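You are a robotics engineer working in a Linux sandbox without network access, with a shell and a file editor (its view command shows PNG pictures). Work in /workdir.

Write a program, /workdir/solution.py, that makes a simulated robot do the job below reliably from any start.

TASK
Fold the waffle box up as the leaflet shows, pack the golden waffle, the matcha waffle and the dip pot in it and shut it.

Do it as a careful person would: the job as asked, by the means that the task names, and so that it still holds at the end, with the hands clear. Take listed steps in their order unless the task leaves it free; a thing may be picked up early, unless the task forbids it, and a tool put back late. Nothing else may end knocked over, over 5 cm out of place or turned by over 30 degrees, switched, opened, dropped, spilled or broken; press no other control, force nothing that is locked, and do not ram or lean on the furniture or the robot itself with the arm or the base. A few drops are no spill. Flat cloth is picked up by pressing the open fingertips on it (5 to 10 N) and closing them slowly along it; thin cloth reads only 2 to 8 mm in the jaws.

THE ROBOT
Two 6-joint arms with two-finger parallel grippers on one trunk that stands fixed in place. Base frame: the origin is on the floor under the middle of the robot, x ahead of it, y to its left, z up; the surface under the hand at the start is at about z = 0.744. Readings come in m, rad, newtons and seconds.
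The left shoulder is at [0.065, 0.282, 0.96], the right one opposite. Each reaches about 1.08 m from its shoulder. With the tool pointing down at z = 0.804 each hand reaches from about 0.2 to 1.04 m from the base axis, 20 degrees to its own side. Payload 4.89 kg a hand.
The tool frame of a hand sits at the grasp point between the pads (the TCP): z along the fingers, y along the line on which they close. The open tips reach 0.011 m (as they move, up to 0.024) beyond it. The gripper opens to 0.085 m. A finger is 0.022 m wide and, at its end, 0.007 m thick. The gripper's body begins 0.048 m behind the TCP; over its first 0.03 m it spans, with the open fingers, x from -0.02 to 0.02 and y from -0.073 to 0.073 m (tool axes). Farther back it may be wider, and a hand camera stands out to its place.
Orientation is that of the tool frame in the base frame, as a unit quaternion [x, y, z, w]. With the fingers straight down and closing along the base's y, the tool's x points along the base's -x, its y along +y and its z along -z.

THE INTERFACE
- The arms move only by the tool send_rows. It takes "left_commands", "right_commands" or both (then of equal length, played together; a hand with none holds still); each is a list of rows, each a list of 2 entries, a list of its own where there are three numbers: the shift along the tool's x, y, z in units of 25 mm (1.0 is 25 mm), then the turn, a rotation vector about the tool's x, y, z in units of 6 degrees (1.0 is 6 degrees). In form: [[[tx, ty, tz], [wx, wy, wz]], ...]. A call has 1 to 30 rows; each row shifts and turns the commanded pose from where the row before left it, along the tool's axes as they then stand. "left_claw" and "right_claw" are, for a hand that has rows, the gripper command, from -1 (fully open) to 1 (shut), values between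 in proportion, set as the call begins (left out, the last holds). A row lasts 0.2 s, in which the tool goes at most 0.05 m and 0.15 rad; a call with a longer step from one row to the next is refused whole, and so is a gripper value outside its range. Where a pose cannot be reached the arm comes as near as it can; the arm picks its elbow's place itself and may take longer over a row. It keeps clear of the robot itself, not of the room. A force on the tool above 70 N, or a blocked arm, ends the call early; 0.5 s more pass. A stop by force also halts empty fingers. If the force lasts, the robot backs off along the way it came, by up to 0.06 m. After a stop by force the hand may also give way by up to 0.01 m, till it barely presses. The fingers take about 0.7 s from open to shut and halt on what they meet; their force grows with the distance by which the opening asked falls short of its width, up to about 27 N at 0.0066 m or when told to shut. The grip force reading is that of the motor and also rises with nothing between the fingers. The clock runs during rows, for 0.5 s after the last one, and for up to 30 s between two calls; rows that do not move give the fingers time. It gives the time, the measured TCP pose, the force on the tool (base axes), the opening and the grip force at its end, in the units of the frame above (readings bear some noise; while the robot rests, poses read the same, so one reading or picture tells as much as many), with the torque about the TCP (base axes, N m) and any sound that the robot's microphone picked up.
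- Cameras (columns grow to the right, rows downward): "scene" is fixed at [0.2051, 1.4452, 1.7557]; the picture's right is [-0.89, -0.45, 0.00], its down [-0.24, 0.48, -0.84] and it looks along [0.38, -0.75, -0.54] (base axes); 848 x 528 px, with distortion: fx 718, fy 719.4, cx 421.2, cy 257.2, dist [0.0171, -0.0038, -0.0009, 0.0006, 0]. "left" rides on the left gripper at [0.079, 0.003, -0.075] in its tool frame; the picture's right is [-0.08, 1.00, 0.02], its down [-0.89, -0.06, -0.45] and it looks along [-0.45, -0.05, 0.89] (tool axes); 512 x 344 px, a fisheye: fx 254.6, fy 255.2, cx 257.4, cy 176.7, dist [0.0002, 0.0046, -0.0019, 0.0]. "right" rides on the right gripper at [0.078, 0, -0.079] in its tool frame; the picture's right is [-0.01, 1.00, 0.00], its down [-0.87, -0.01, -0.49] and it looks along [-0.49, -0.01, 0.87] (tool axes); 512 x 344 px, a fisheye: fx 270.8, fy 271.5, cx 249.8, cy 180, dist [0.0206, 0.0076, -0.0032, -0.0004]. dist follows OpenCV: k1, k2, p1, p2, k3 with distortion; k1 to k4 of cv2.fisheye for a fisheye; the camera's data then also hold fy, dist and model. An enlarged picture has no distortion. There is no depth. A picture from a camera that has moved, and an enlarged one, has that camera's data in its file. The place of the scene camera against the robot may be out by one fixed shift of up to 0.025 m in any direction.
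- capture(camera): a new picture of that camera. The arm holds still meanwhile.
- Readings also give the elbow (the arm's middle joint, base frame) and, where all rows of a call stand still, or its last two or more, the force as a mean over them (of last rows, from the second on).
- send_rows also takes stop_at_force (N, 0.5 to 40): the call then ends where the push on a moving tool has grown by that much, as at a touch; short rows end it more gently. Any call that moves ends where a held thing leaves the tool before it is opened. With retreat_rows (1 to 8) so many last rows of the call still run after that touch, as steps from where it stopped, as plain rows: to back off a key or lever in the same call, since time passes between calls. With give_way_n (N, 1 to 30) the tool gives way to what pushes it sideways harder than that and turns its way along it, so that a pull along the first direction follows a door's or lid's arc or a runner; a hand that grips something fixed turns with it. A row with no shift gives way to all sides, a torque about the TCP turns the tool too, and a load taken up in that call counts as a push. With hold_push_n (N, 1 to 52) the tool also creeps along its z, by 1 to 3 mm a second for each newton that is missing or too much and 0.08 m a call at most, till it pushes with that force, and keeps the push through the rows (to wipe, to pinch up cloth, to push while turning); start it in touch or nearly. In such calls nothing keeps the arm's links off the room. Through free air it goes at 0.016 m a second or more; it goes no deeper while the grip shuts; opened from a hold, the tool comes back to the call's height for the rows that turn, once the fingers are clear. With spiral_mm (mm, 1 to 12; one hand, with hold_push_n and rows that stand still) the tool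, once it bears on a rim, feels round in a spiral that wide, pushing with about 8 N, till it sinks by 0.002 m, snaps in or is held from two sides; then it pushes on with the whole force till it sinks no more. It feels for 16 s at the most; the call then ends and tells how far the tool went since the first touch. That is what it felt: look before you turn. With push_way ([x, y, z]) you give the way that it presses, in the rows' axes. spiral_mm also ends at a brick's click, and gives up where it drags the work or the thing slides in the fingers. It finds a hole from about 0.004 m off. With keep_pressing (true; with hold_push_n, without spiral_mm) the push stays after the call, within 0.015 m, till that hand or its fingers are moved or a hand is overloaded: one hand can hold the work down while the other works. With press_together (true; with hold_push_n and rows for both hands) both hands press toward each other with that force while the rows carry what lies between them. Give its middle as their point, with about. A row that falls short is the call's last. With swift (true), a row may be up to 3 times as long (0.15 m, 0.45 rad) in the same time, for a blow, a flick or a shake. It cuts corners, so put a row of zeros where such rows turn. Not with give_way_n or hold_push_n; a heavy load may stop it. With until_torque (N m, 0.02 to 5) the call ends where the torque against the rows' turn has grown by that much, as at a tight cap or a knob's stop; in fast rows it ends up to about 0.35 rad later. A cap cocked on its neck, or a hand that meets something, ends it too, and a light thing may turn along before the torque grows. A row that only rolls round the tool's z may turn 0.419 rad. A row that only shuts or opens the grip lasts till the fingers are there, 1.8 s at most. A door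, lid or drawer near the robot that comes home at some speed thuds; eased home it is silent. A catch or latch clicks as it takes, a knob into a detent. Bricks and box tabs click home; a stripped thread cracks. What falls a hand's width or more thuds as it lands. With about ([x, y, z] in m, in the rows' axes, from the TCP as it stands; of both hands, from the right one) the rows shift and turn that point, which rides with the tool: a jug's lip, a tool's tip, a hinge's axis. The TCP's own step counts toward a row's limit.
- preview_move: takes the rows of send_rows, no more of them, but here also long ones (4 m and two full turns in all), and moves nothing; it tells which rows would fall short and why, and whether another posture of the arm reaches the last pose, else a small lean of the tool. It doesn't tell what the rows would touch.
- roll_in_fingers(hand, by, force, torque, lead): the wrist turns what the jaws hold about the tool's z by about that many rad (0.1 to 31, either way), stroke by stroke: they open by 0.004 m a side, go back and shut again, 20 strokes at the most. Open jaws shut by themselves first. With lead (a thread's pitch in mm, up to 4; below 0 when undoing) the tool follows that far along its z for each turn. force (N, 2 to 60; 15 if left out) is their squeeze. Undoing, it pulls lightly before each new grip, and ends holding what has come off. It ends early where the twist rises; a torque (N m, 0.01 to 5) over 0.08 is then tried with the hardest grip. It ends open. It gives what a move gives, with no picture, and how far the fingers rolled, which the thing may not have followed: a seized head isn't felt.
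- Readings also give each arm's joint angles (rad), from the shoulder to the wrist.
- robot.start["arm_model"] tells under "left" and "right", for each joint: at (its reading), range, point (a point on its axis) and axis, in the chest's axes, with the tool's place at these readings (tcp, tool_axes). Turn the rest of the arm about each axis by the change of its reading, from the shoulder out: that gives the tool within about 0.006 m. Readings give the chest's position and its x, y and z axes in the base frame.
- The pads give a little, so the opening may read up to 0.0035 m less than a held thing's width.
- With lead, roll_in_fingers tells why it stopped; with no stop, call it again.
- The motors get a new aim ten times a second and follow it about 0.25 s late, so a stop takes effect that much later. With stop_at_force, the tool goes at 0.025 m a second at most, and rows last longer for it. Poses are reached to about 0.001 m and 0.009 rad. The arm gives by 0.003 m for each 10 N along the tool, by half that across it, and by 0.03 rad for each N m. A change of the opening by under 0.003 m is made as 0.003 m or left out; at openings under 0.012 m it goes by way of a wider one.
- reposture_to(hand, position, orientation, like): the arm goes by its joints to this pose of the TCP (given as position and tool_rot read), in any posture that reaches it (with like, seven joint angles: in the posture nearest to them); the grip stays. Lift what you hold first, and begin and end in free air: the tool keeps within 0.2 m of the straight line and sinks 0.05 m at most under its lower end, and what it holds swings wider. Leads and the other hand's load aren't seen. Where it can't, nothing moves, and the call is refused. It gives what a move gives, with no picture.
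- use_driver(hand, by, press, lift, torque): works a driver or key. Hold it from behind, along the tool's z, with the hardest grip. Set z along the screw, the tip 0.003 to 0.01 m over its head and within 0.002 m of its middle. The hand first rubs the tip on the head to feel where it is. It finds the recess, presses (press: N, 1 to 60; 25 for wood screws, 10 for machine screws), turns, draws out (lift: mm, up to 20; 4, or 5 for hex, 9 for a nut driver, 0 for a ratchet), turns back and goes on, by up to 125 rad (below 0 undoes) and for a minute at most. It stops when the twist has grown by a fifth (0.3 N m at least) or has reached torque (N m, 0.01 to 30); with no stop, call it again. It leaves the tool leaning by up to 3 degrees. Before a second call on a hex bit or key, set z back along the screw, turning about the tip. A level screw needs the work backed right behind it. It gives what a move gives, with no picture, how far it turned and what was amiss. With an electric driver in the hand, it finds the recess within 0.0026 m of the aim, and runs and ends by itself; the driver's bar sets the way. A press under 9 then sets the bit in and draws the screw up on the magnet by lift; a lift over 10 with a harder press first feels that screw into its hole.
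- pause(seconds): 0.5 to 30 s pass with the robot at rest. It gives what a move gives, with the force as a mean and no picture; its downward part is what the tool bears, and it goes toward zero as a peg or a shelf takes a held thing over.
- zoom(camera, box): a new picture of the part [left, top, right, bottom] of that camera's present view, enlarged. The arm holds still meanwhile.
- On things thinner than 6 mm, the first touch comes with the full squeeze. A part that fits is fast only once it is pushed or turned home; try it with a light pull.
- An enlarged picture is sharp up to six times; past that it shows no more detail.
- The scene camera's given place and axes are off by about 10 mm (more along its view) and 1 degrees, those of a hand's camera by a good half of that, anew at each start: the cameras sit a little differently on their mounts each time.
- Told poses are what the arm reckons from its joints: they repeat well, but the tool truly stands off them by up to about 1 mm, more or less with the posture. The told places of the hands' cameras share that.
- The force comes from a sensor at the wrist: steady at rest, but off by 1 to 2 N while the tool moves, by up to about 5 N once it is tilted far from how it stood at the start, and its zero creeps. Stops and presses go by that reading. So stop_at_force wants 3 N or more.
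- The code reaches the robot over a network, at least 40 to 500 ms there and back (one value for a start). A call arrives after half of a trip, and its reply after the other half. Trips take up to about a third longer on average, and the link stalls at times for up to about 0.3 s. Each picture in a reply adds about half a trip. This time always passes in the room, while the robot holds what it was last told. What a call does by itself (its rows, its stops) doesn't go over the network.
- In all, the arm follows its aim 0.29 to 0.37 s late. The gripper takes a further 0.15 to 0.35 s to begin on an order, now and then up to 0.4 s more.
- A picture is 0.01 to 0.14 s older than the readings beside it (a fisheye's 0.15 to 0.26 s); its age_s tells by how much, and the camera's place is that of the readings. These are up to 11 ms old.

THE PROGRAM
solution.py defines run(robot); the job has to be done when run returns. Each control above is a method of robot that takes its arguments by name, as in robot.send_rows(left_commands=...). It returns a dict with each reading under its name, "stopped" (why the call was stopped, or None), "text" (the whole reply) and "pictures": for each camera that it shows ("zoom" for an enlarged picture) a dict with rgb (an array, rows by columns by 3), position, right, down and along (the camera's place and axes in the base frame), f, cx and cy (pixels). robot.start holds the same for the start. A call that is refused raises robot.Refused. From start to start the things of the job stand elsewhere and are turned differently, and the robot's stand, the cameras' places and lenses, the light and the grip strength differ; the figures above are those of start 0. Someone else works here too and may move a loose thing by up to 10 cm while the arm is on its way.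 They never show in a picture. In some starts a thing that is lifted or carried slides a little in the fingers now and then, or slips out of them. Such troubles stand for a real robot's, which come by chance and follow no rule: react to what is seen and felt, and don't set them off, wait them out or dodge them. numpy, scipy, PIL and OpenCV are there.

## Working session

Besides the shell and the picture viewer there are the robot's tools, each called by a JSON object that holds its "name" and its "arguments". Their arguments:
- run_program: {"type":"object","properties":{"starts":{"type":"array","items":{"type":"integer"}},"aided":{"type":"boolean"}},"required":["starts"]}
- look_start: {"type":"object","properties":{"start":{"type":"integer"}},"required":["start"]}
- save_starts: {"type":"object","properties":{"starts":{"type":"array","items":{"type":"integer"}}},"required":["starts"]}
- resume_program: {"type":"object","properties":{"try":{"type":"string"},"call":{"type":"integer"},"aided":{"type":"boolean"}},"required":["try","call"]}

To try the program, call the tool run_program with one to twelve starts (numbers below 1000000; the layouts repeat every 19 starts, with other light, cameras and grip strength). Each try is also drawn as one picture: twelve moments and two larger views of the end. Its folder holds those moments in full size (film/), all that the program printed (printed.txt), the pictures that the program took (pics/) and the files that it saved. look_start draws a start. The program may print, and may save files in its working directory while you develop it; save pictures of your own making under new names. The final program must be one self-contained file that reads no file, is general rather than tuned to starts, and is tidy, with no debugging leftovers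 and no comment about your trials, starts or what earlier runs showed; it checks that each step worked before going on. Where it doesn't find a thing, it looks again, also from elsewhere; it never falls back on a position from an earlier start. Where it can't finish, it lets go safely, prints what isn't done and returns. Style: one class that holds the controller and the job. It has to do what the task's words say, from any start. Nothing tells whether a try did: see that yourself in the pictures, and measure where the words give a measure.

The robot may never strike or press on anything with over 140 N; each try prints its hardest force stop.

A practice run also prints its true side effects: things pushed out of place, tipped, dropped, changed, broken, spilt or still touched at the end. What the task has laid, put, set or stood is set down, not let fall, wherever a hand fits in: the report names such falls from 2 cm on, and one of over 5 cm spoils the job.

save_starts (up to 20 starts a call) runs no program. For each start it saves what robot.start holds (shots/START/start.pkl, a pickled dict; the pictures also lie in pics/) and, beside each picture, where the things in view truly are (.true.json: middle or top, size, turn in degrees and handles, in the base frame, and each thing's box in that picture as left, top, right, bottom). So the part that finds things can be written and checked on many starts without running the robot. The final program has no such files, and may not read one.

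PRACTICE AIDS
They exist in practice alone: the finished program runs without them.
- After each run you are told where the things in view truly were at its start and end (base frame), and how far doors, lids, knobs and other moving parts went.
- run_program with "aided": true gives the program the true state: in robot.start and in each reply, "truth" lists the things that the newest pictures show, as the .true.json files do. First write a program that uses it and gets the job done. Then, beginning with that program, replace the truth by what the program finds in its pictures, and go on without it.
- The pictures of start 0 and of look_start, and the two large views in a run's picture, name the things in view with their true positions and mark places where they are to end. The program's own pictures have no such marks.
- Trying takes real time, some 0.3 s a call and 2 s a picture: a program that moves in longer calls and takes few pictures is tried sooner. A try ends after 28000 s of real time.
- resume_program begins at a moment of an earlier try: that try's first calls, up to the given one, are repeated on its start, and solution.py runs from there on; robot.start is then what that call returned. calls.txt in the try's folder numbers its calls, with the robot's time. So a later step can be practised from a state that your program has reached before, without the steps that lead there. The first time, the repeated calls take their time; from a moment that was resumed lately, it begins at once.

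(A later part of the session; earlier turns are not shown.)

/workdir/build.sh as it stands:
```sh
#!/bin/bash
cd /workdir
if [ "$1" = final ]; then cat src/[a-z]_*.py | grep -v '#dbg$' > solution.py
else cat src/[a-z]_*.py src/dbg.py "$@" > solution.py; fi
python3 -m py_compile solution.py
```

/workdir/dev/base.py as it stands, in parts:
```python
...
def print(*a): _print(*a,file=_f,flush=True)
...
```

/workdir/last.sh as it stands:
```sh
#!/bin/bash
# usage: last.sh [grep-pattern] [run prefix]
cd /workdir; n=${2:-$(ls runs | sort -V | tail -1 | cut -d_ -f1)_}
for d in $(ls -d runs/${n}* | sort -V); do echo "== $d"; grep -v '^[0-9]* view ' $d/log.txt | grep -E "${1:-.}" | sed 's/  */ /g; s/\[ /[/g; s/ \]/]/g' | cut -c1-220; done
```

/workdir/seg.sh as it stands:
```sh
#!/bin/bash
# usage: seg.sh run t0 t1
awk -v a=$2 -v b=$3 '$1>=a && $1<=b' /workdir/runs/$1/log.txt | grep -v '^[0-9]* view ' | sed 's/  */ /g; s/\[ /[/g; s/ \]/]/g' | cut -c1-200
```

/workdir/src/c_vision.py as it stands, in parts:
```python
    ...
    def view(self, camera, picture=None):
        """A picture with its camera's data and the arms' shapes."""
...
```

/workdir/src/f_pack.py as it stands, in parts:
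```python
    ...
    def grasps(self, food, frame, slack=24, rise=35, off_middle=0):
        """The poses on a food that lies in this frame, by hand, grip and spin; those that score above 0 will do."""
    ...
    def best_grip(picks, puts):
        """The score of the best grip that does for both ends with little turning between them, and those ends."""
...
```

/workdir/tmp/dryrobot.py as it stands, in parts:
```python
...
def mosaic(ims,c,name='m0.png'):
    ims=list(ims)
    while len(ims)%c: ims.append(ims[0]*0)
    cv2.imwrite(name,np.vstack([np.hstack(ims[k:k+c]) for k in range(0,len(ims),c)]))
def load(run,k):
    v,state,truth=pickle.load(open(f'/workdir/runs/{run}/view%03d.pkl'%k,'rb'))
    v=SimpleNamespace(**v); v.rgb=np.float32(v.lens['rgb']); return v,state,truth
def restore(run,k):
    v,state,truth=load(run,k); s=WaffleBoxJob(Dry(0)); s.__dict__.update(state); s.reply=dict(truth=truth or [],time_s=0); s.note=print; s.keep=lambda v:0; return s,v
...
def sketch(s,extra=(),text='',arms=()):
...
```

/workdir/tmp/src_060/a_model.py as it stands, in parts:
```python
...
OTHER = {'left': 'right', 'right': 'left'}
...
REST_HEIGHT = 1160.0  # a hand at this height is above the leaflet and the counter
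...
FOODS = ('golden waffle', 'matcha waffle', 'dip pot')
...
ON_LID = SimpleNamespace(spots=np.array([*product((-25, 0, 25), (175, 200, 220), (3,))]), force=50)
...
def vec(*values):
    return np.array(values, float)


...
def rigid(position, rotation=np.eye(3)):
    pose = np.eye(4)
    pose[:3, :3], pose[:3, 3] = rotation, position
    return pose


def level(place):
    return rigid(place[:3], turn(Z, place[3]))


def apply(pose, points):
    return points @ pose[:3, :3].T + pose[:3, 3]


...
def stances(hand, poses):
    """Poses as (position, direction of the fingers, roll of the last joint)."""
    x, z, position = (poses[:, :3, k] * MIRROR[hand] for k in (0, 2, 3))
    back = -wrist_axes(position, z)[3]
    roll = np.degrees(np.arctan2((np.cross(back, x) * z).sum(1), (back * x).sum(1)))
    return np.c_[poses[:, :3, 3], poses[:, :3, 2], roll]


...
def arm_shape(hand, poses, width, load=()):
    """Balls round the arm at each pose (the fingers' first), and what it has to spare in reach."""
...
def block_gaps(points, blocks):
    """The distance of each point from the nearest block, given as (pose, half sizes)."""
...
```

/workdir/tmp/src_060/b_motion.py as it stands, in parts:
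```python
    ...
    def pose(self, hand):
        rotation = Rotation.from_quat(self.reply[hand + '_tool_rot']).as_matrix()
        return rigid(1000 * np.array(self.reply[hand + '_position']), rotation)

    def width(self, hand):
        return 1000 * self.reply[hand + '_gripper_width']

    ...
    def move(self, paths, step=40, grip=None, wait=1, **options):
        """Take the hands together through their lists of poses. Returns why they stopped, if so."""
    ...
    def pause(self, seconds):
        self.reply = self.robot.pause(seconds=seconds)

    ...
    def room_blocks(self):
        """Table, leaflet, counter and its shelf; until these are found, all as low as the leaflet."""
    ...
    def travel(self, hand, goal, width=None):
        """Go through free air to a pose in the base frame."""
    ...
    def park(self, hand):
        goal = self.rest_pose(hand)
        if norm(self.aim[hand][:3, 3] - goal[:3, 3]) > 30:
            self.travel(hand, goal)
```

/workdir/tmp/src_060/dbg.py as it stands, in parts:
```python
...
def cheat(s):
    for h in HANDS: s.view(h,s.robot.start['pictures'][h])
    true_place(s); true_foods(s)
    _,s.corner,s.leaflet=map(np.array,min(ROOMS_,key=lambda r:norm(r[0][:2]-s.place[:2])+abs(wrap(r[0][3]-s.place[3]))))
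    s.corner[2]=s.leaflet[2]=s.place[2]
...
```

```bash
cd /workdir && cat > tmp/a1.py <<'EOF'
exec(open('/workdir/tmp/dryrobot.py').read())
s,v=restore('061_start98',53)
food=s.foods['matcha waffle']
picks = s.grasps(food, level(food.place), off_middle=30)
score, pick, _ = s.best_grip(picks, picks)
print(s.corner,s.leaflet,food.place, apply(inv(level(s.corner)),food.place[:3]))
print(pick.pose)
for d in (0,6,12,30,60):
    P=rigid(vec(0,d,0))@pick.pose; sh=arm_shape('right',P,45)
    print(d,sh.spare,[('%.0f'%(block_gaps(sh.centres,[b])-sh.radii).min(),(block_gaps(sh.centres,[b])-sh.radii).argmin()) for b in s.room_blocks()], stances('right',P[None])[0,6])
print([t for t in s.reply['truth'] if 'now' not in t])
v2,_,_=load('061_start98',54)
im=cv2.resize(sketch(s,arms=[sh]),(512,344))
mosaic([np.uint8(v.rgb[...,::-1]),np.uint8(v2.rgb[...,::-1]),im],3)
EOF
python3 tmp/a1.py
```

```text
[ 527.  -677.4  748.1   -7.5] [1044.5  -27.5  748.1  -24. ] [ 690.9 -541.8  749.    28.8] [144.9 155.8   1. ]
[[  -0.6   -0.5   -0.6  725.3]
 [  -0.2    0.9   -0.4 -521.7]
 [   0.8   -0.1   -0.6  779.4]
 [   0.     0.     0.     1. ]]
0 [78.2] [('6', np.int64(3)), ('161', np.int64(24)), ('104', np.int64(35)), ('17', np.int64(47))] -21.535422395533306
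6 [77.9] [('6', np.int64(3)), ('157', np.int64(24)), ('110', np.int64(35)), ('20', np.int64(47))] -21.15826284689449
12 [77.5] [('6', np.int64(3)), ('153', np.int64(24)), ('115', np.int64(35)), ('22', np.int64(47))] -20.783036824862467
30 [76.2] [('6', np.int64(3)), ('142', np.int64(24)), ('131', np.int64(35)), ('29', np.int64(47))] -19.669132755580435
60 [73.1] [('6', np.int64(3)), ('125', np.int64(24)), ('153', np.int64(47)), ('42', np.int64(47))] -17.852772959082586
[{'name': 'waffle box', 'centre': [0.715, -0.038, 0.75], 'size': [0.183, 0.153, 0.003], 'yaw': -7.0, 'tilt': 0, 'foot_top_z': [0.748, 0.751]}, {'name': 'golden waffle', 'centre': [0.769, -0.043, 0.761], 'size': [0.107, 0.05, 0.019], 'yaw': 83.0, 'tilt': 0, 'foot_top_z': [0.751, 0.771]}, {'name': 'waffle box inside', 'top': [0.715, -0.036, 0.751], 'size': [0.156, 0.116], 'yaw': -7.0}, {'name': 'matcha waffle', 'centre': [0.69, -0.541, 0.758], 'size': [0.107, 0.05, 0.019], 'yaw': 29.0, 'tilt': 0, 'foot_top_z': [0.748, 0.768]}, {'name': 'dip pot', 'centre': [0.605, -0.415, 0.76], 'size': [0.05, 0.05, 0.024], 'yaw': 6.0, 'tilt': 0, 'foot_top_z': [0.748, 0.772]}]
```

View /workdir/tmp/m0.png

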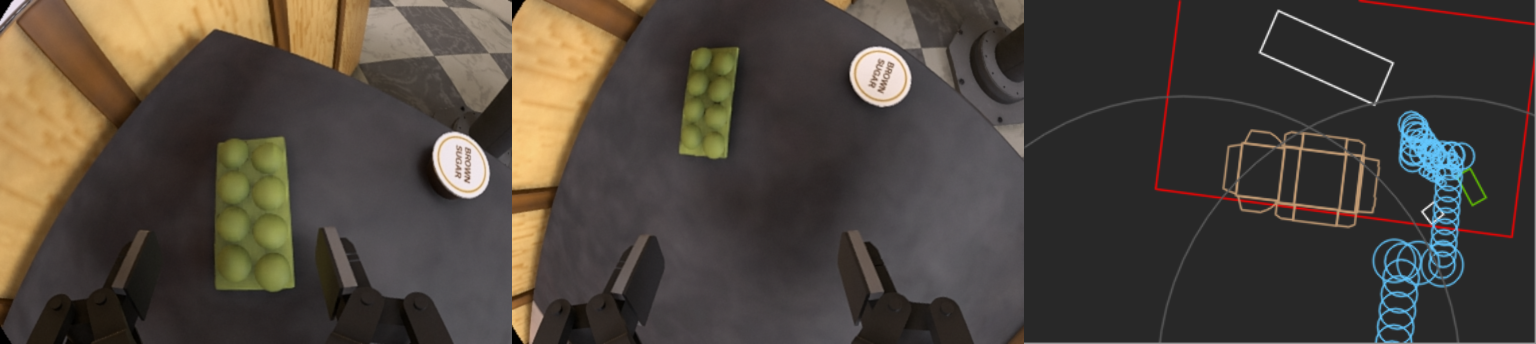

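```bash
cd /workdir && ./seg.sh 061_start108 425 500 | grep -v resync; echo; ./seg.sh 061_start108 630 700 | grep -v resync; echo;  ./seg.sh 061_start108 1880 2600 | grep -v resync | cut -c1-170
```

```text
430 ear top r at [-56.2 42.7 14.9] err [0.5 0.8 -0.1] F [1.3 0.2 0.5] w0.0 LBE=144.5 LS=85.9 true-est [0.2 -0.1 -0.] yaw 0.1 t0
433 ear off r at [-117.6 63.4 41.1] err [0.4 0.1 -0.9] F [0.3 -0. 0.4] w0.0 LBE=85 true-est [0.2 -0.1 -0.] yaw 0.1 t0
436 side r at [-101.7 64.4 41.8] err [-4. 1.2 -0.2] F [-12.6 -1.5 1.3] w0.0 LS=92 true-est [1. 0.4 -0.] yaw 0.1 t0
447 fit_box share 0.47 n 231 [795.3 -60.3 748.5 144.6] true-est [0.5 -0.1 -0.] yaw -0.6 t0 LBE 79/85
455 fit_box share 0.48 n 511 [795.2 -60.4 748.5 144.6] true-est [0.4 -0.2 -0.] yaw -0.6 t0 LBE 79/85
468 fit_box share 0.47 n 554 [795.4 -60.6 748.5 144.7] true-est [0.6 -0.3 -0.] yaw -0.7 t0 LBE 81/85
474 fit_box share 0.48 n 533 [795.2 -60.3 748.5 144.6] true-est [0.4 -0.1 -0.] yaw -0.6 t0 LBE 81/85
474 TROUBLE the box can't be made out
474 STEP fold_ear left back ear
492 fit_box share 0.68 n 402 [794.9 -61.1 748.5 144.5] true-est [0.6 -0.9 -0.] yaw 0.5 t0 LBE 84/85
492 team right room 24 cost 0 hold 1

633 ear top r at [57. 42.1 15.4] err [0.3 0.1 0.4] F [-1.4 0.5 0.4] w0.0 RBE=145.7 RS=85.4 true-est [-0.5 0.2 -0.] yaw 0.2 t0
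636 ear off r at [118.6 63. 42.7] err [0.8 -0.3 0.7] F [0.4 0. -0.2] w0.0 RBE=85.8 true-est [-0.5 0.2 -0.] yaw 0.2 t0
639 side r at [99.6 63. 42.5] err [2.2 -0.3 0.5] F [6.7 0.3 1.3] w0.0 RS=92 true-est [-0.5 0.2 -0.] yaw 0.2 t0
650 fit_box share 0.49 n 310 [793.6 -58.7 748.5 145.1] true-est [-1.1 0.8 -0.] yaw -0.1 t0 RBE 90/86
658 fit_box share 0.46 n 618 [794.4 -59.6 748.5 144.8] true-est [0.1 0.5 -0.] yaw 0.2 t0 RBE 82/86
663 fit_box share 0.47 n 634 [794.7 -59.7 748.5 144.7] true-est [0.4 0.6 -0.] yaw 0.3 t0 RBE 90/86
675 fit_box share 0.44 n 637 [793.6 -59.3 748.5 145.] true-est [-0.8 0.3 -0.] yaw 0.0 t0 RBE 88/86
675 TROUBLE the box can't be made out
675 STEP fold_ear right back ear
694 fit_box share 0.74 n 399 [794.1 -60. 748.5 144.6] true-est [0.7 -0.7 -0.] yaw 0.4 t0 RBE 88/86
694 team right room 25 cost 0 hold 1

1884 pushed l at [40.1 0. 4.] err [1.8 -0.6 -1.6] F [0.5 0.4 0.] w40.0 true-est [-1.1 -1.6 -0.] yaw -0.1 t0
1898 fit_box share 0.65 n 361 [794.2 58.9 748.5 169.2] true-est [-1.6 -1.4 -0.] yaw -0.2 t0 F 60/60 LW 90/88 RW 98/96 BW 38/33 L 1/5
1911 fit_box share 0.67 n 662 [794.8 58.8 748.5 169.1] true-est [-0.9 -1.4 -0.] yaw -0.1 t0 F 59/60 LW 89/88 RW 97/96 BW 35/? L 4/5
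1916 packed [109.1 51.6 21.] m: true-est [0.1 0.4 0.5] yaw 0 t0 [110 52 20]
1916 at [3.2 1.6 3. -90.1]
1916 STEP pack dip pot
1930 found [43.5 43.5 24.] d: true-est [0.9 -0.7 0.5] yaw 33 t0 [44 44 25]
1930 direct right 34 pick 41 put 45
1937 food_shift [-1. -2. 0.] 0.84 d: true-est [1.1 -0.1 0.5] yaw 63 t0 [44 44 25]
2013 >> ['heard: crack', 'stopped in row 3 (right hand): the held thing left the tool; the commanded pose is now the measured one']
2028 touch at 43.1, squeeze 6.4, 0.1 N
2048 TROUBLE the dip pot has slipped out
2048 STEP pack dip pot
2073 fit_box share 0.65 n 361 [794.5 58.9 748.5 169.1] true-est [-1.3 -1.4 -0.] yaw -0.1 t0 F 60/60 LW 90/88 RW 98/96 BW 38/33 L 0/5
2086 fit_box share 0.69 n 661 [794.9 58.8 748.5 169.1] true-est [-0.9 -1.4 -0.] yaw -0.1 t0 F 59/60 LW 89/88 RW 97/96 BW 35/? L 4/5
2097 found [39.8 39.8 24.] d: true-est [1.1 -1.7 0.5] yaw 33 t0 [44 44 25]
2097 direct right 34 pick 41 put 45
2105 food_shift [-2. 3. 0.] 0.86 d: true-est [1.8 -0.9 0.5] yaw 63 t0 [44 44 25]
2273 >> ['stopped in row 3 (right hand): the held thing left the tool; the commanded pose is now the measured one']
2288 touch at 35.4, squeeze 6.4, 2.2 N
2302 food_shift [5. 3. 0.] 0.33 d: true-est [0.3 0.2 0.6] yaw 63 t0 [44 44 25]
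2332 fit_box share 0.58 n 343 [795. 58.6 748.5 169.2] true-est [-0.7 -1.6 -0.] yaw -0.2 t0 F 58/60 LW 88/88 RW 98/96 BW 33/33 L 7/5
2343 fit_box share 0.64 n 685 [795.7 58.5 748.5 169.2] true-est [-0. -1.5 -0.] yaw -0.2 t0 F 60/60 LW 89/88 RW 97/96 BW 34/33 L 4/5
2364 TROUBLE the dip pot is not in the box
2364 STEP pack dip pot
2383 fit_box share 0.64 n 361 [794.1 58.7 748.5 169.2] true-est [-1.6 -1.6 -0.] yaw -0.2 t0 F 60/60 LW 90/88 RW 98/96 BW 37/33 L 1/5
2396 fit_box share 0.65 n 662 [794.7 59. 748.5 169.2] true-est [-1.1 -1.3 -0.] yaw -0.2 t0 F 59/60 LW 89/88 RW 97/96 BW 35/? L 4/5
2460 TROUBLE the dip pot can't be found
2460 STEP pack dip pot
2477 fit_box share 0.62 n 361 [794.2 58.7 748.5 169.2] true-est [-1.5 -1.6 -0.] yaw -0.2 t0 F 60/60 LW 90/88 RW 98/96 BW 38/33 L 1/5
2491 fit_box share 0.67 n 663 [794.8 58.9 748.5 169.1] true-est [-0.9 -1.3 -0.] yaw -0.1 t0 F 60/60 LW 89/88 RW 97/96 BW 35/? L 4/5
2547 TROUBLE the dip pot can't be found
```

```bash
cd /workdir && ./last.sh . 058 | head -70 | cut -c1-210; ./last.sh . 057 | head -40 | cut -c1-200
```

```text
== runs/058_start6
6 [51. 51. 26.]
38 l15: -0.3/0.12 0.1/0.03 0.5/0.50 up 7 
72 l30: -0.2/0.05 0.2/0.05 0.6/0.43 => -1.9/8.4 up 11 
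111 l0: -0.0/0.03 0.4/0.03 0.8/0.38 1.2/0.42 => -2.1/8.0 up 11 
151 l15: -0.3/0.08 0.1/0.10 0.5/0.03 0.9/0.50 => -2.1/7.9 up 11 
181 l30: -0.2/0.08 0.2/0.03 0.6/0.68 up 11 
228 l0: -0.0/0.08 0.4/0.03 0.8/0.00 1.2/0.03 1.6/1.47 => -2.1/8.9 up 10 
268 l15: -0.3/0.25 0.1/0.03 0.5/0.05 0.9/0.73 => -2.1/7.8 up 11 
301 l30: -0.2/0.08 0.2/0.00 0.6/0.68 => -1.9/7.3 up 11 
345 l0: -0.0/0.05 0.4/0.08 0.8/0.05 1.2/0.05 1.6/1.25 up 11 
385 l15: -0.3/0.05 0.1/0.08 0.5/0.08 0.9/1.15 => -1.9/7.8 up 11 
431 l30: -0.2/0.18 0.2/0.05 0.6/0.28 1.0/0.20 1.4/1.40 => -2.1/9.4 up 12 
466 l0: -0.0/0.05 0.4/0.03 0.8/0.60 => -2.1/7.0 up 12 
== runs/058_start10
7 [50. 50. 22.]
41 l15: -0.3/0.03 0.1/0.03 0.5/0.43 up 12 
77 l30: -0.2/0.05 0.2/0.05 0.6/1.60 => -1.9/11.3 up 12 
127 l15: -0.3/0.03 0.1/0.10 0.5/0.05 0.9/0.38 1.3/0.43 => -2.7/11.1 up 12 
160 l30: -0.2/0.08 0.2/0.10 0.6/0.45 up 12 
211 l15: -0.3/0.12 0.1/0.05 0.5/0.10 0.9/0.05 1.3/1.02 => -2.7/9.8 up 12 
254 l30: -0.2/0.05 0.2/0.28 0.6/0.05 1.0/2.07 => -1.9/11.9 up 11 
304 l15: -0.3/0.03 0.1/0.08 0.5/0.08 0.9/0.03 1.3/0.70 => -2.7/11.1 up 11 
348 l30: -0.2/0.10 0.2/0.03 0.6/0.35 1.0/0.58 => -1.9/10.8 up 12 
== runs/058_start25
6 [51. 51. 26.]
72 l15: -0.3/0.05 0.1/0.05 0.5/0.00 0.9/0.08 1.3/0.12 1.7/0.10 2.1/0.10 2.5/0.10 2.9/0.08 up 0 
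106 l30: -0.2/0.10 0.2/0.05 0.6/0.62 => -3.3/4.0 up 10 
154 l15: -0.3/0.03 0.1/0.05 0.5/0.05 0.9/0.10 1.3/0.05 1.7/0.47 => -4.8/4.8 up 11 
212 l30: -0.2/0.08 0.2/0.05 0.6/0.05 1.0/0.00 1.4/0.10 1.8/0.10 2.2/0.10 2.6/0.08 up 8 
279 l15: -0.3/0.08 0.1/0.05 0.5/0.03 0.9/0.10 1.3/0.05 1.7/0.03 2.1/0.05 2.5/0.05 2.9/0.60 => -5.9/4.2 up 11 
339 l30: -0.2/0.00 0.2/0.03 0.6/0.03 1.0/0.12 1.4/0.10 1.8/0.03 2.2/0.08 2.6/0.05 => -5.5/3.5 up 11 
406 l15: -0.3/0.10 0.1/0.10 0.5/0.05 0.9/0.10 1.3/0.05 1.7/0.08 2.1/0.03 2.5/0.05 2.9/0.08 => -5.9/3.4 up 11 
409 resync right [-1.4 0.3 -0.5] 0.008
466 l30: -0.2/0.10 0.2/0.03 0.6/0.00 1.0/0.03 1.4/0.10 1.8/0.05 2.2/0.05 2.6/0.05 => -5.5/3.1 up 11 
== runs/057_start6
6 [51. 51. 26.]
32 d1 l0: (2.2/0.1) -0.6/0.3 -0.6/0.0
54 d1 l15: (2.2/0.1) -0.6/0.2 -0.6/0.1
78 d1 l30: (2.2/0.0) -0.6/0.2 -0.6/0.1
101 d1.7 l0: (2.6/0.1) -1.0/1.1 -1.0/0.4
124 d1.7 l15: (2.2/0.1) -1.0/2.2 -1.0/1.1
146 d1.7 l30: (1.8/0.1) -1.0/2.6 -1.0/1.3
170 d2.4 l0: (0.9/0.1) -0.6/0.1L -2.6/0.3
193 d2.4 l15: (1.4/0.0) -2.1/0.7 -2.1/0.2
216 d2.4 l30: (1.8/0.0) -2.1/0.5 -2.1/0.5
239 d3.1 l0: (0.7/0.0) -2.6/1.3 -2.6/1.2
262 d3.1 l15: (0.2/0.1) -2.1/0.9 -2.1/0.0
285 d3.1 l30: (0.7/0.0) -2.6/1.7 -2.6/0.5
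309 d4 l0: (-0.6/0.1) -3.8/0.8L -3.4/0.6
332 d4 l15: (-0.6/0.2) -3.4/0.4 -3.4/0.2
355 d4 l30: (-0.6/0.1) -3.4/0.2 -3.4/0.0
378 d5 l0: (-1.4/0.0) -4.2/3.1 -4.2/1.1L CRACK
== runs/057_start10
7 [50. 50. 22.]
34 d1 l15: (2.5/0.1) -0.9/0.2 -0.4/0.7
59 d1 l30: (2.5/0.1) -0.4/1.4 0.0/0.7
85 d1.7 l15: (1.7/0.0) -0.9/1.3 -0.9/1.3
110 d1.7 l30: (2.1/0.2) -0.9/4.1 -0.9/3.0
136 d2.4 l15: (0.8/0.0) -1.7/3.5L -1.3/2.0
161 d2.4 l30: (1.2/0.0) -1.3/6.2 -2.3/0.0L CRACK
== runs/057_start25
6 [51. 51. 26.]
30 d1 l0: (2.3/0.1) -0.7/0.4 -0.7/0.3
52 d1 l15: (2.3/0.0) -0.7/0.9 -0.7/0.4
73 d1 l30: (2.3/0.0) -0.7/0.1 -0.7/0.8
95 d1.7 l0: (2.6/0.1) -1.4/0.6 -1.4/0.8
116 d1.7 l15: (1.9/0.0) -1.0/0.5 -1.0/0.6
138 d1.7 l30: (1.9/0.0) -1.0/0.9 -1.0/0.5
160 d2.4 l0: (1.2/0.1) -1.8/0.1L CRACK -1.8/0.0
```

```bash
cd /workdir && for r in 060 061; do ./last.sh 'touch at|left the tool|slipped|food_shift|direct' $r | cut -c1-110 | sed "s/stopped in row//; s/the held thing//; s/; the comm.*//; s/true-est//" | grep -v direct; done; ./last.sh . 056 | cut -c1-160 | head -50
```

```text
== runs/060_start2
1415 food_shift [0. 0. 0.] 1.00 g:  [-1.2 0.8 -0.3] yaw -0 t0 [99 47 19]
1498 touch at 46.6
1526 food_shift [4. -2. 0.] 0.90 g:  [-2.8 -0.3 -1.4] yaw 0 t0 [99 47 19]
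1648 food_shift [0. -1. 0.] 1.00 m:  [-0.7 0.4 -0.3] yaw -0 t0 [99 47 19]
1781 touch at 45.9
1782 >> [' 3 (right hand):  left the tool
1806 food_shift [-2. 1. 0.] 0.82 m:  [-1.8 0.1 0.4] yaw 0 t0 [99 47 19]
1845 food_shift [0. 0. 0.] 1.00 m:  [-0.2 0.2 -0.3] yaw -0 t0 [99 47 19]
1961 touch at 46.0
1988 food_shift [-1. -1. 0.] 0.88 m:  [-1.2 0.1 1.1] yaw 0 t0 [99 47 19]
2104 food_shift [-3. -1. 0.] 1.00 d:  [1. 0.2 -0.3] yaw -81 t0 [48 48 23]
2204 touch at 46.3
2224 food_shift [-3. -2. 0.] 0.94 d:  [0.8 -0.7 0.3] yaw -81 t0 [48 48 23]
== runs/061_start95
1049 >> [' 3 (left hand):  left the tool
1271 food_shift [0. 0. 0.] 1.00 g:  [0.5 -0.2 0.8] yaw -0 t0 [100 47 19]
1320 touch at 44.9, squeeze 6.4, 3.1 N
1335 food_shift [3. 1. 0.] 0.86 g:  [0.2 0.2 0.6] yaw 0 t1 [100 47 19]
1475 food_shift [1. 0. 0.] 0.98 m:  [0.9 0.1 0.8] yaw 0 t0 [100 47 19]
1525 touch at 41.7, squeeze 3.2, 3.2 N
1526 >> [' 4 (right hand):  left the tool
1545 TROUBLE the matcha waffle has slipped out
1593 food_shift [0. 0. 0.] 0.98 m:  [-0. 0.8 0.8] yaw 0 t0 [100 47 19]
1629 >> [' 3 (right hand):  left the tool
1644 touch at 44.7, squeeze 6.4, 2.0 N
1647 >> [' 7 (right hand):  left the tool
1667 food_shift [2. 0. 0.] 0.90 m:  [0.5 0.3 0.8] yaw 0 t0 [100 47 19]
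1715 touch at 44.1, squeeze 6.4, 3.7 N
1728 food_shift [-3. 0. 0.] 0.86 m:  [1.1 0. -1.4] yaw -0 t0 [100 47 19]
1869 food_shift [-1. 2. 0.] 0.82 d:  [-0.8 0.3 0.8] yaw -40 t0 [46 46 24]
1982 touch at 44.4, squeeze 3.2, 9.8 N
1994 food_shift [-1. 2. 0.] 0.47 d:  [-0.5 0.5 1.2] yaw -40 t0 [46 46 24]
== runs/061_start96
966 >> [' 3 (left hand):  left the tool
1207 food_shift [0. 0. 0.] 1.00 g:  [-0.4 0.6 -0.9] yaw -0 t0 [103 48 20]
1243 >> [' 3 (right hand):  left the tool
1250 touch at 43.5, squeeze 3.2, 1.8 N
1266 food_shift [-1. 1. 0.] 0.90 g:  [-1.5 -2.6 -1.6] yaw -1 t1 [103 48 20]
1393 food_shift [1. -1. 0.] 0.90 m:  [-1.6 -0.4 -0.9] yaw -0 t0 [103 48 20]
1423 >> [' 3 (left hand):  left the tool
1430 touch at 46.3, squeeze 3.2, 2.6 N
1442 food_shift [1. 0. 0.] 0.88 m:  [-2.2 0.1 -2.3] yaw 0 t0 [103 48 20]
1554 food_shift [-1. -1. 0.] 0.90 d:  [0.2 -0.2 -0.9] yaw 84 t0 [44 44 25]
1639 touch at 43.5, squeeze 3.2, 6.2 N
1654 food_shift [-2. 1. 0.] 0.73 d:  [0.1 0.2 -2.] yaw 83 t0 [44 44 25]
== runs/061_start98
962 >> [' 4 (right hand):  left the tool
1174 food_shift [1. -1. 0.] 0.98 g:  [0.6 0.5 -1.] yaw 0 t0 [107 50 19]
1204 touch at 49.3, squeeze 3.2, 4.1 N
1217 food_shift [0. 2. 0.] 0.98 g:  [1. 0.7 -3.2] yaw 0 t0 [107 50 19]
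1344 food_shift [0. 0. 0.] 1.00 m:  [-0.4 1.2 -1.] yaw 0 t0 [107 50 19]
1386 touch at 44.5, squeeze 3.2, 6.9 N
1437 food_shift [0. -1. 0.] 0.94 m:  [0.5 0.5 -1.] yaw -0 t0 [107 50 19]
1473 touch at 47.7, squeeze 3.2, 4.7 N
1486 food_shift [-2. 0. 0.] 0.88 m:  [-0.7 0.6 -2.9] yaw 0 t0 [107 50 19]
1604 food_shift [0. -4. 0.] 0.84 d:  [0.9 0.9 -1.] yaw 44 t0 [50 50 24]
1668 touch at 49.1, squeeze 3.2, 3.7 N
1681 food_shift [0. 0. 0.] 0.73 d:  [0.9 -0.2 -4.6] yaw 40 t1 [50 50 24]
== runs/061_start102
== runs/061_start103
1275 food_shift [-1. 0. 0.] 0.96 g:  [1.4 -0.4 -0.1] yaw -1 t0 [102 48 21]
1314 touch at 41.1, squeeze 3.2, 2.1 N
1327 food_shift [-2. 1. 0.] 0.76 g:  [0.7 -1. -0.7] yaw -0 t1 [102 48 21]
1443 food_shift [0. -1. 0.] 1.00 m:  [1.2 -0.6 -0.1] yaw -0 t0 [102 48 21]
1482 touch at 45.4, squeeze 6.4, 1.5 N
1493 food_shift [3. 0. 0.] 0.73 m:  [3.2 -0.1 -1.7] yaw -0 t0 [102 48 21]
1516 food_shift [2. 0. 0.] 0.96 m:  [0.3 -0.4 -0.1] yaw -0 t0 [102 48 21]
1556 touch at 46.3, squeeze 6.4, 1.4 N
1570 food_shift [3. 1. 0.] 0.84 m:  [1.3 0.3 -0.5] yaw -0 t0 [102 48 21]
1685 food_shift [0. 0. 0.] 0.00 d:  [75.2 20. -0.1] yaw 77 t0 [48 48 25]
1732 food_shift [-1. -2. 0.] 0.90 d:  [0.6 -0.8 -0.1] yaw 46 t0 [48 48 25]
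1777 touch at 47.4, squeeze 3.2, 9.1 N
1791 food_shift [0. 0. 0.] 0.02 d:  [1.2 0.2 -3.1] yaw 46 t0 [48 48 25]
== runs/061_start108
1254 >> [' 3 (right hand):  left the tool
1477 food_shift [0. 0. 0.] 1.00 g:  [3.2 1.3 0.5] yaw 1 t0 [110 52 20]
1517 touch at 49.2, squeeze 3.2, 5.5 N
1530 food_shift [0. 7. 0.] 0.86 g:  [2.6 0. -7.2] yaw -0 t1 [110 52 20]
1563 food_shift [0. 1. 0.] 0.96 g:  [1.5 -0.4 0.5] yaw 0 t0 [110 52 20]
1595 touch at 50.5, squeeze 3.2, 4.5 N
1613 food_shift [0. 1. 0.] 0.82 g:  [1.4 -0.2 0.3] yaw -0 t0 [110 52 20]
1747 food_shift [1. 2. 0.] 0.90 m:  [0.2 -0.1 0.5] yaw -1 t0 [110 52 20]
1787 touch at 49.6, squeeze 3.2, 5.0 N
1803 food_shift [-1. 0. 0.] 0.86 m:  [0.8 -0.5 -1.] yaw -0 t2 [110 52 20]
1937 food_shift [-1. -2. 0.] 0.84 d:  [1.1 -0.1 0.5] yaw 63 t0 [44 44 25]
2013 >> ['heard: crack', ' 3 (right hand):  left the tool
2028 touch at 43.1, squeeze 6.4, 0.1 N
2048 TROUBLE the dip pot has slipped out
2105 food_shift [-2. 3. 0.] 0.86 d:  [1.8 -0.9 0.5] yaw 63 t0 [44 44 25]
2273 >> [' 3 (right hand):  left the tool
2288 touch at 35.4, squeeze 6.4, 2.2 N
2302 food_shift [5. 3. 0.] 0.33 d:  [0.3 0.2 0.6] yaw 63 t0 [44 44 25]
== runs/056_start1
6 golden waffle [103. 48. 20.] gap 25.0 lean 14.999999999999996
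28 | 3: 3.1 0.0 3.1 0.3 | 0: 0.3 0.8 0.3 0.0 | -3: -3.2 1.3 -3.6 0.7
30 lifted ([0.756, 0.776], 0) [-0.3 0.4 -0.9] -3.20 1.3
41 >> ['stopped in row 1 (right hand): the held thing left the tool; the commanded pose is now the measured one']
46 {'name': 'golden waffle', 'centre': [0.872, -0.386, 0.75], 'size': [0.103, 0.048, 0.02], 'yaw': -44.0, 'tilt': 0, 'foot_top_z': [0.741, 0.76]}
46 matcha waffle [103. 48. 20.] gap 25.0 lean 1.2074182697257333e-06
65 | 2: 1.7 0.1 1.7 0.0 | -1: -0.7 0.3 -0.7 0.9 | -4: -3.2 1.4 -3.2 0.9
67 lifted ([0.754, 0.774], 0) [-0.4 0.2 -0.8] -3.60 1.2
78 >> ['stopped in row 1 (right hand): the held thing left the tool; the commanded pose is now the measured one']
84 {'name': 'matcha waffle', 'centre': [0.649, -0.345, 0.75], 'size': [0.103, 0.048, 0.02], 'yaw': 109.0, 'tilt': 1, 'foot_top_z': [0.74, 0.76]}
84 dip pot [44. 44. 25.] gap 10.385997145385097 lean 0.0
86 >> ['the right forearm leant on something, up to 42 N', 'stopped in row 6 (right hand): the arm was blocked; the commanded pose is now the measured one']
86 EXC RuntimeError('the right arm stopped: stopped in row 6 (right hand): the arm was blocked; the commanded pose is now the measured one') [('travel', 466)]
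== runs/056_start6
6 golden waffle [102. 48. 22.] gap 23.361131061322283 lean 0.0
29 | 4: 4.4 0.1 4.4 0.0 | 1: 1.1 0.1 1.1 0.0 | -2: -3.2 0.5 -3.2 1.2 | -5: -6.0 1.2 -6.0 0.7
31 lifted ([0.749, 0.771], 0) [-0.2 0.3 -0.8] -6.00 0.6
47 {'name': 'golden waffle', 'centre': [0.903, -0.308, 0.742], 'size': [0.102, 0.048, 0.022], 'yaw': -7.0, 'tilt': 0, 'foot_top_z': [0.732, 0.753]}
47 matcha waffle [102. 48. 22.] gap 25.0 lean 14.999999999999996
63 >> ['stopped in row 5 (right hand): the held thing left the tool; the commanded pose is now the measured one']
70 | 2: 2.0 0.1 2.0 0.1 | -1: -0.4 0.9 -0.4 0.9 | -4: -3.2 0.5 -3.2 1.6 | -7: -8.8 1.8 -8.8 1.5
73 lifted ([0.749, 0.771], 0) [-0.8 -0. -0.3] -8.80 1.6
89 {'name': 'matcha waffle', 'centre': [0.72, -0.436, 0.742], 'size': [0.102, 0.048, 0.022], 'yaw': 64.0, 'tilt': 0, 'foot_top_z': [0.732, 0.753]}
89 dip pot [51. 51. 26.] gap 25.0 lean 0.0
113 | 4: 4.2 0.1 4.2 0.2 | 1: 0.9 0.0 0.9 0.0 | -2: -1.0 1.6 -1.0 1.2 | -5: -2.1 8.0 -2.1 8.7 | -8: -3.8 16.4 -3.8 16.9
115 lifted ([0.749, 0.774], 0) [-0.1 -0. -0.2] -3.80 16.3
131 {'name': 'dip pot', 'centre': [0.867, -0.398, 0.745], 'size': [0.051, 0.051, 0.026], 'yaw': 68.0, 'tilt': 0, 'foot_top_z': [0.732, 0.757]}
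== runs/056_start10
7 golden waffle [99. 46. 21.] gap 25.0 lean 0.0
39 | 4: 4.4 0.0 4.4 0.0 | 1: 1.3 0.1 1.3 0.1 | -2: -1.7 1.2 -1.7 0.6 | -5: -4.4 0.9 -4.4 1.3 | -8: -8.0 2.6 -8.0 2.7 | -11: -10.1 5.0 -10.1 5.0
41 lifted ([0.75, 0.77], 0) [0.7 -0. -0.7] -10.10 5.0
57 {'name': 'golden waffle', 'centre': [0.667, -0.356, 0.742], 'size': [0.099, 0.046, 0.021], 'yaw': 168.0, 'tilt': 0, 'foot_top_z': [0.732, 0.753]}
57 matcha waffle [99. 46. 21.] gap 25.0 lean 0.0
74 >> ['stopped in row 5 (right hand): the held thing left the tool; the commanded pose is now the measured one']
94 | 3: 3.6 0.1 3.6 0.0 | 0: 0.4 0.0 0.4 0.0 | -3: -2.3 0.2 -2.3 0.6 | -6: -6.1 1.8 -6.1 0.9 | -9: -8.4 2.5 -8.4 2.5 | -12: -10.7 4.5 -10.7 4.7 | -30: -27.5 13.
97 lifted ([0.749, 0.77], 0) [0.1 0.2 -0.3] -27.50 13.3
114 {'name': 'matcha waffle', 'centre': [0.801, -0.365, 0.742], 'size': [0.099, 0.046, 0.021], 'yaw': 64.0, 'tilt': 0, 'foot_top_z': [0.732, 0.753]}
114 dip pot [50. 50. 22.] gap 25.0 lean 14.999999999999996
129 >> ['heard: crack', 'stopped in row 5 (right hand): the held thing left the tool; the commanded pose is now the measured one']
149 | 3: 3.6 0.0 3.6 0.2 | 0: 0.8 0.0 0.8 0.1 | -3: -2.7 0.1 -2.7 0.0 | -6: -5.7 0.1 -5.7 0.0 | -9: -7.6 4.5 -7.6 4.8 | -12: -8.8 16.9 -8.8 16.7 | -30: -23.5 37
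151 lifted ([0.748, 0.771], 0) [-0.4 0.7 -0.7] -23.50 36.3
168 {'name': 'dip pot', 'centre': [0.874, -0.458, 0.743], 'size': [0.05, 0.05, 0.022], 'yaw': -37.0, 'tilt': 0, 'foot_top_z': [0.732, 0.755]}
```

```bash
cd /workdir && ls -t dev | head -5; tail -32 runs/058_start6/solution.py; tail -25 runs/057_start6/solution.py
```

```text
x7.py
x5.py
x8.py
x6.py
x4.py
      for w in [w for w in s.rank(ways, s.card_blocks()) if w.hand == h][:n]:
        g = lambda b, k: (block_gaps(w.shape.centres[:, k:], b) - w.shape.radii[k:])
        f = lambda a, k=0: '%.0f@%s' % (a.min(), ','.join(str(i + (k if j else 0)) for j, i in enumerate(np.unravel_index(a.argmin(), a.shape))))
        out.append('%s c%.0f: sp %s leaf %s ctr %s tab %s card %s' % (w.hand[0], w.cost, f(w.shape.spare), f(g(room[:1], 0)), f(g(room[1:], 0)), f(g([table], 6), 6), f(g(s.card_blocks(), 12), 12)))
    return '\n    ' + '\n    '.join(out) + '\n'
def trial(s):
    cheat(s); s.heard_log=lambda:0
    s.move({hand: [rigid(Z * max(0, REST_HEIGHT - aim[2, 3])) @ aim] for hand, aim in s.aim.items()})
    n='dip pot'; f=s.foods[n]; h='right'; s.park('left')
    W=f.size[1]; s.note(f.size); ev=[]
    def sg(w,k=0):
        s.move({h:[s.aim[h]]},grip={h:w},wait=2); t=s.reply['text']; F=[s.reply[h+'_grasp_force']]
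        for _ in range(k): s.pause(0.5); t+=s.reply['text']; F.append(s.reply[h+'_grasp_force'])
        ev.append('L'*('left the' in t)+'CRACK'*('crack' in t))
        return np.mean(F)
    s.carried=1
    for i in range(12):
        l=(15,30,0)[i%3]; true_foods(s); L=level(np.r_[s.foods[n].place[:2],f.place[2:]])
        C=[L@tool(Z*(12+11*sin(l)),turn(Z,a)@turn(Y,l)@turn(Z,fl)@DOWN,Z*(tip_length(W)-8)) for fl in (0,180) for a in range(0,360,30)]
        g=np.minimum(25,np.minimum(*[s.clearance(arm_shape(h,rigid(Z*z)@np.array(C),W+20),s.room_blocks()[1:]+s.food_blocks(n)) for z in (0,40)])); G=C[np.argmax(g)]
        if g.max()<0: continue
        G=G@rigid(Y*(-2,0,2,1)[i%4])
        s.travel(h,rigid(Z*40)@G,W+20); s.move({h:[G]},step=15)
        o='l%d:'%l
        for d in np.arange(-0.3+0.13*(i%3),3,0.4):
            sg(W-d+4); F=sg(W-d,3); o+=' %.1f/%.2f%s'%(d,F,ev[-1])
            if F>0.4: break
        if i%4:
            F=sg(W-d-3.5,1); o+=' => %.1f/%.1f%s'%(s.width(h)-W,F,ev[-1])
        s.move({h:[rigid(Z*12)@G]},wait=3); t=s.truth(n); o+=' up %.0f'%(t['foot_top_z'][0]*1e3-f.place[2]); s.move({h:[G]})
        sg(W+20); s.note(o,ev[-1]); s.move({h:[rigid(Z*40)@G]})
        if 'CRACK' in ''.join(ev): return
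        g = lambda b, k: (block_gaps(w.shape.centres[:, k:], b) - w.shape.radii[k:])
        f = lambda a, k=0: '%.0f@%s' % (a.min(), ','.join(str(i + (k if j else 0)) for j, i in enumerate(np.unravel_index(a.argmin(), a.shape))))
        out.append('%s c%.0f: sp %s leaf %s ctr %s tab %s card %s' % (w.hand[0], w.cost, f(w.shape.spare), f(g(room[:1], 0)), f(g(room[1:], 0)), f(g([table], 6), 6), f(g(s.card_blocks(), 12), 12)))
    return '\n    ' + '\n    '.join(out) + '\n'
def trial(s):
    cheat(s); s.heard_log=lambda:0
    s.move({hand: [rigid(Z * max(0, REST_HEIGHT - aim[2, 3])) @ aim] for hand, aim in s.aim.items()})
    n='dip pot'; f=s.foods[n]; h='right'; s.park('left')
    W=f.size[1]; L=level(f.place); s.note(f.size)
    def sg(w):
        s.move({h:[s.aim[h]]},grip={h:w},wait=4); t=s.reply['text']; s.pause(0.7); t+=s.reply['text']
        return '%.1f/%.1f%s%s'%(s.width(h)-W,s.reply[h+'_grasp_force'],'L'*('left the' in t),' CRACK'*('crack' in t))
    s.carried=1
    for d in (1,1.7,2.4,3.1,4,5,6.5,8,10,12):
      for l in (0,15,30):
        C=[L@tool(Z*(12+11*sin(l)),turn(Z,a)@turn(Y,l)@turn(Z,fl)@DOWN,Z*(tip_length(W)-8)) for fl in (0,180) for a in range(0,360,30)]
        g=np.minimum(25,np.minimum(*[s.clearance(arm_shape(h,rigid(Z*z)@np.array(C),W+20),s.room_blocks()[1:]+s.food_blocks(n)) for z in (0,40)])); G=C[np.argmax(g)]
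        if g.max()<0: continue
        s.travel(h,rigid(Z*40)@G,W+20); s.move({h:[G]},step=15)
        o='d%g l%d:'%(d,l)
        for pre in (3.5,None):
            if pre: o+=' ('+sg(W-d+pre)+')'
            o+=' '+sg(W-d); sg(W+20)
        s.note(o); s.move({h:[rigid(Z*40)@G]})
        if 'CRACK' in o: return
```

```bash
cd /workdir
cat > dev/x9.py <<'EOF'
def trial(s):
    if s.reply['time_s']>100: return draw(s)
    cheat(s); s.heard_log=lambda:0
    s.move({hand: [rigid(Z * max(0, REST_HEIGHT - aim[2, 3])) @ aim] for hand, aim in s.aim.items()})
    try:
        r=s.robot.preview_move(left_commands=[[[0,0,0],[0,0,0]]]); s.note('preview',list(r)[:12])
    except Exception as e: s.note(repr(e))
    done=0
    for n in FOODS[::-1]:
        if n not in s.foods or done>1: continue
        f=s.foods[n]; s.subject=n; g=s.grasps(f,level(f.place)); sc,pick,_=s.best_grip(g,g)
        if sc<0: continue
        done+=1; h=pick.hand; s.park(OTHER[h]); W=f.size[1]; ev=[]
        s.note(n,f.size,h,'lean %.0f'%np.degrees(np.arccos(-pick.pose[2,2])))
        def sg(w,k=0):
            s.move({h:[s.aim[h]]},grip={h:w},wait=2); t=''.join(T); T.clear(); F=[]
            for _ in range(k): s.pause(0.5); t+=s.reply['text']; F.append(s.reply[h+'_grasp_force'])
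            ev.append('L'*('left the' in t)+'CRACK'*('crack' in t)); s.F=F
            return np.mean(F) if k else 0
        T=[]; s.heard_log=lambda:T.append(s.reply['text'])
        s.travel(h,rigid(Z*35)@pick.pose,W+20); s.move({h:[pick.pose]},step=10)
        d0=-0.6
        for i,e in enumerate((0.3,0.3,0,0,-0.3,-0.6,None)):
            s.move({h:[pick.pose@rigid(Y*(1.2,-1.2)[i%2])]})
            o='e%s:'%e; dt=None
            for d in np.arange(d0,12,0.3):
                sg(W-d+3.6); F=sg(W-d,4); o+=' %.1f/%.2f%s'%(d,F,ev[-1])
                if i==0 and F>.2: o+=str(s.F).replace(' ','')
                if F>0.4 and dt is None: dt=d
                if dt is not None and (e is not None or d>dt+1.9 or ev[-1]): break
            d0=d-0.9
            if e: sg(W-d-e+3.6); F=sg(W-d-e,4); d+=e; o+=' + %.1f/%.2f%s'%(d,F,ev[-1])
            if e is not None: F=sg(W-d-3.1,2); o+=' => %.1f/%.1f%s'%(s.width(h)-W,F,ev[-1])
            sg(W+16); s.note(o)
            if 'CRACK' in ''.join(ev): break
        s.move({h:[rigid(Z*35)@pick.pose]})
def draw(s):
    h='right'; s.aim[h]=s.pose(h); s.grip[h]=41
    for k in range(10):
        st=s.move({h:[rigid(vec(0,3,0.1))@s.aim[h]]},step=3.1,stop_at_force=5,wait=0)
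        s.note(st,s.pose(h)[:3,3],s.reply[h+'_ft_force'],s.reply[h+'_joint angles'],s.reply[h+'_elbow'],s.width(h),s.reply[h+'_grasp_force'],s.truth('matcha waffle'))
        if st: s.note(s.reply['text'][:300]); break
    s.view('scene'); s.view('right')
EOF
./build.sh dev/x9.py && cat tmp/embed.py
```

```text
import sys,pickle,base64,zlib,glob,numpy as np
run,k=sys.argv[1],int(sys.argv[2])
ld=lambda k:pickle.load(open(f'/workdir/runs/{run}/view%03d.pkl'%k,'rb'))
st=ld(k)[1]
start=run.split('start')[1].split('_')[0]; st['lens']={}
for f in sorted(glob.glob(f'/workdir/runs/*_start{start}/view00[12].pkl')):
    v=pickle.load(open(f,'rb'))[0]; st['lens'][v['camera']]={**v['lens'],'rgb':np.zeros_like(v['lens']['rgb'])}
open('/workdir/tmp/state.py','w').write('STATE_=%r\n'%base64.b64encode(zlib.compress(pickle.dumps(st))).decode())
caps=[l.split()[0] for l in open(f'/workdir/runs/{run}/calls.txt') if 'capture' in l]
n=max(int(f[-7:-4]) for f in glob.glob(f'/workdir/runs/{run}/view*.pkl'))
print('resume',run,'call',caps[len(caps)-n+k-1])
```

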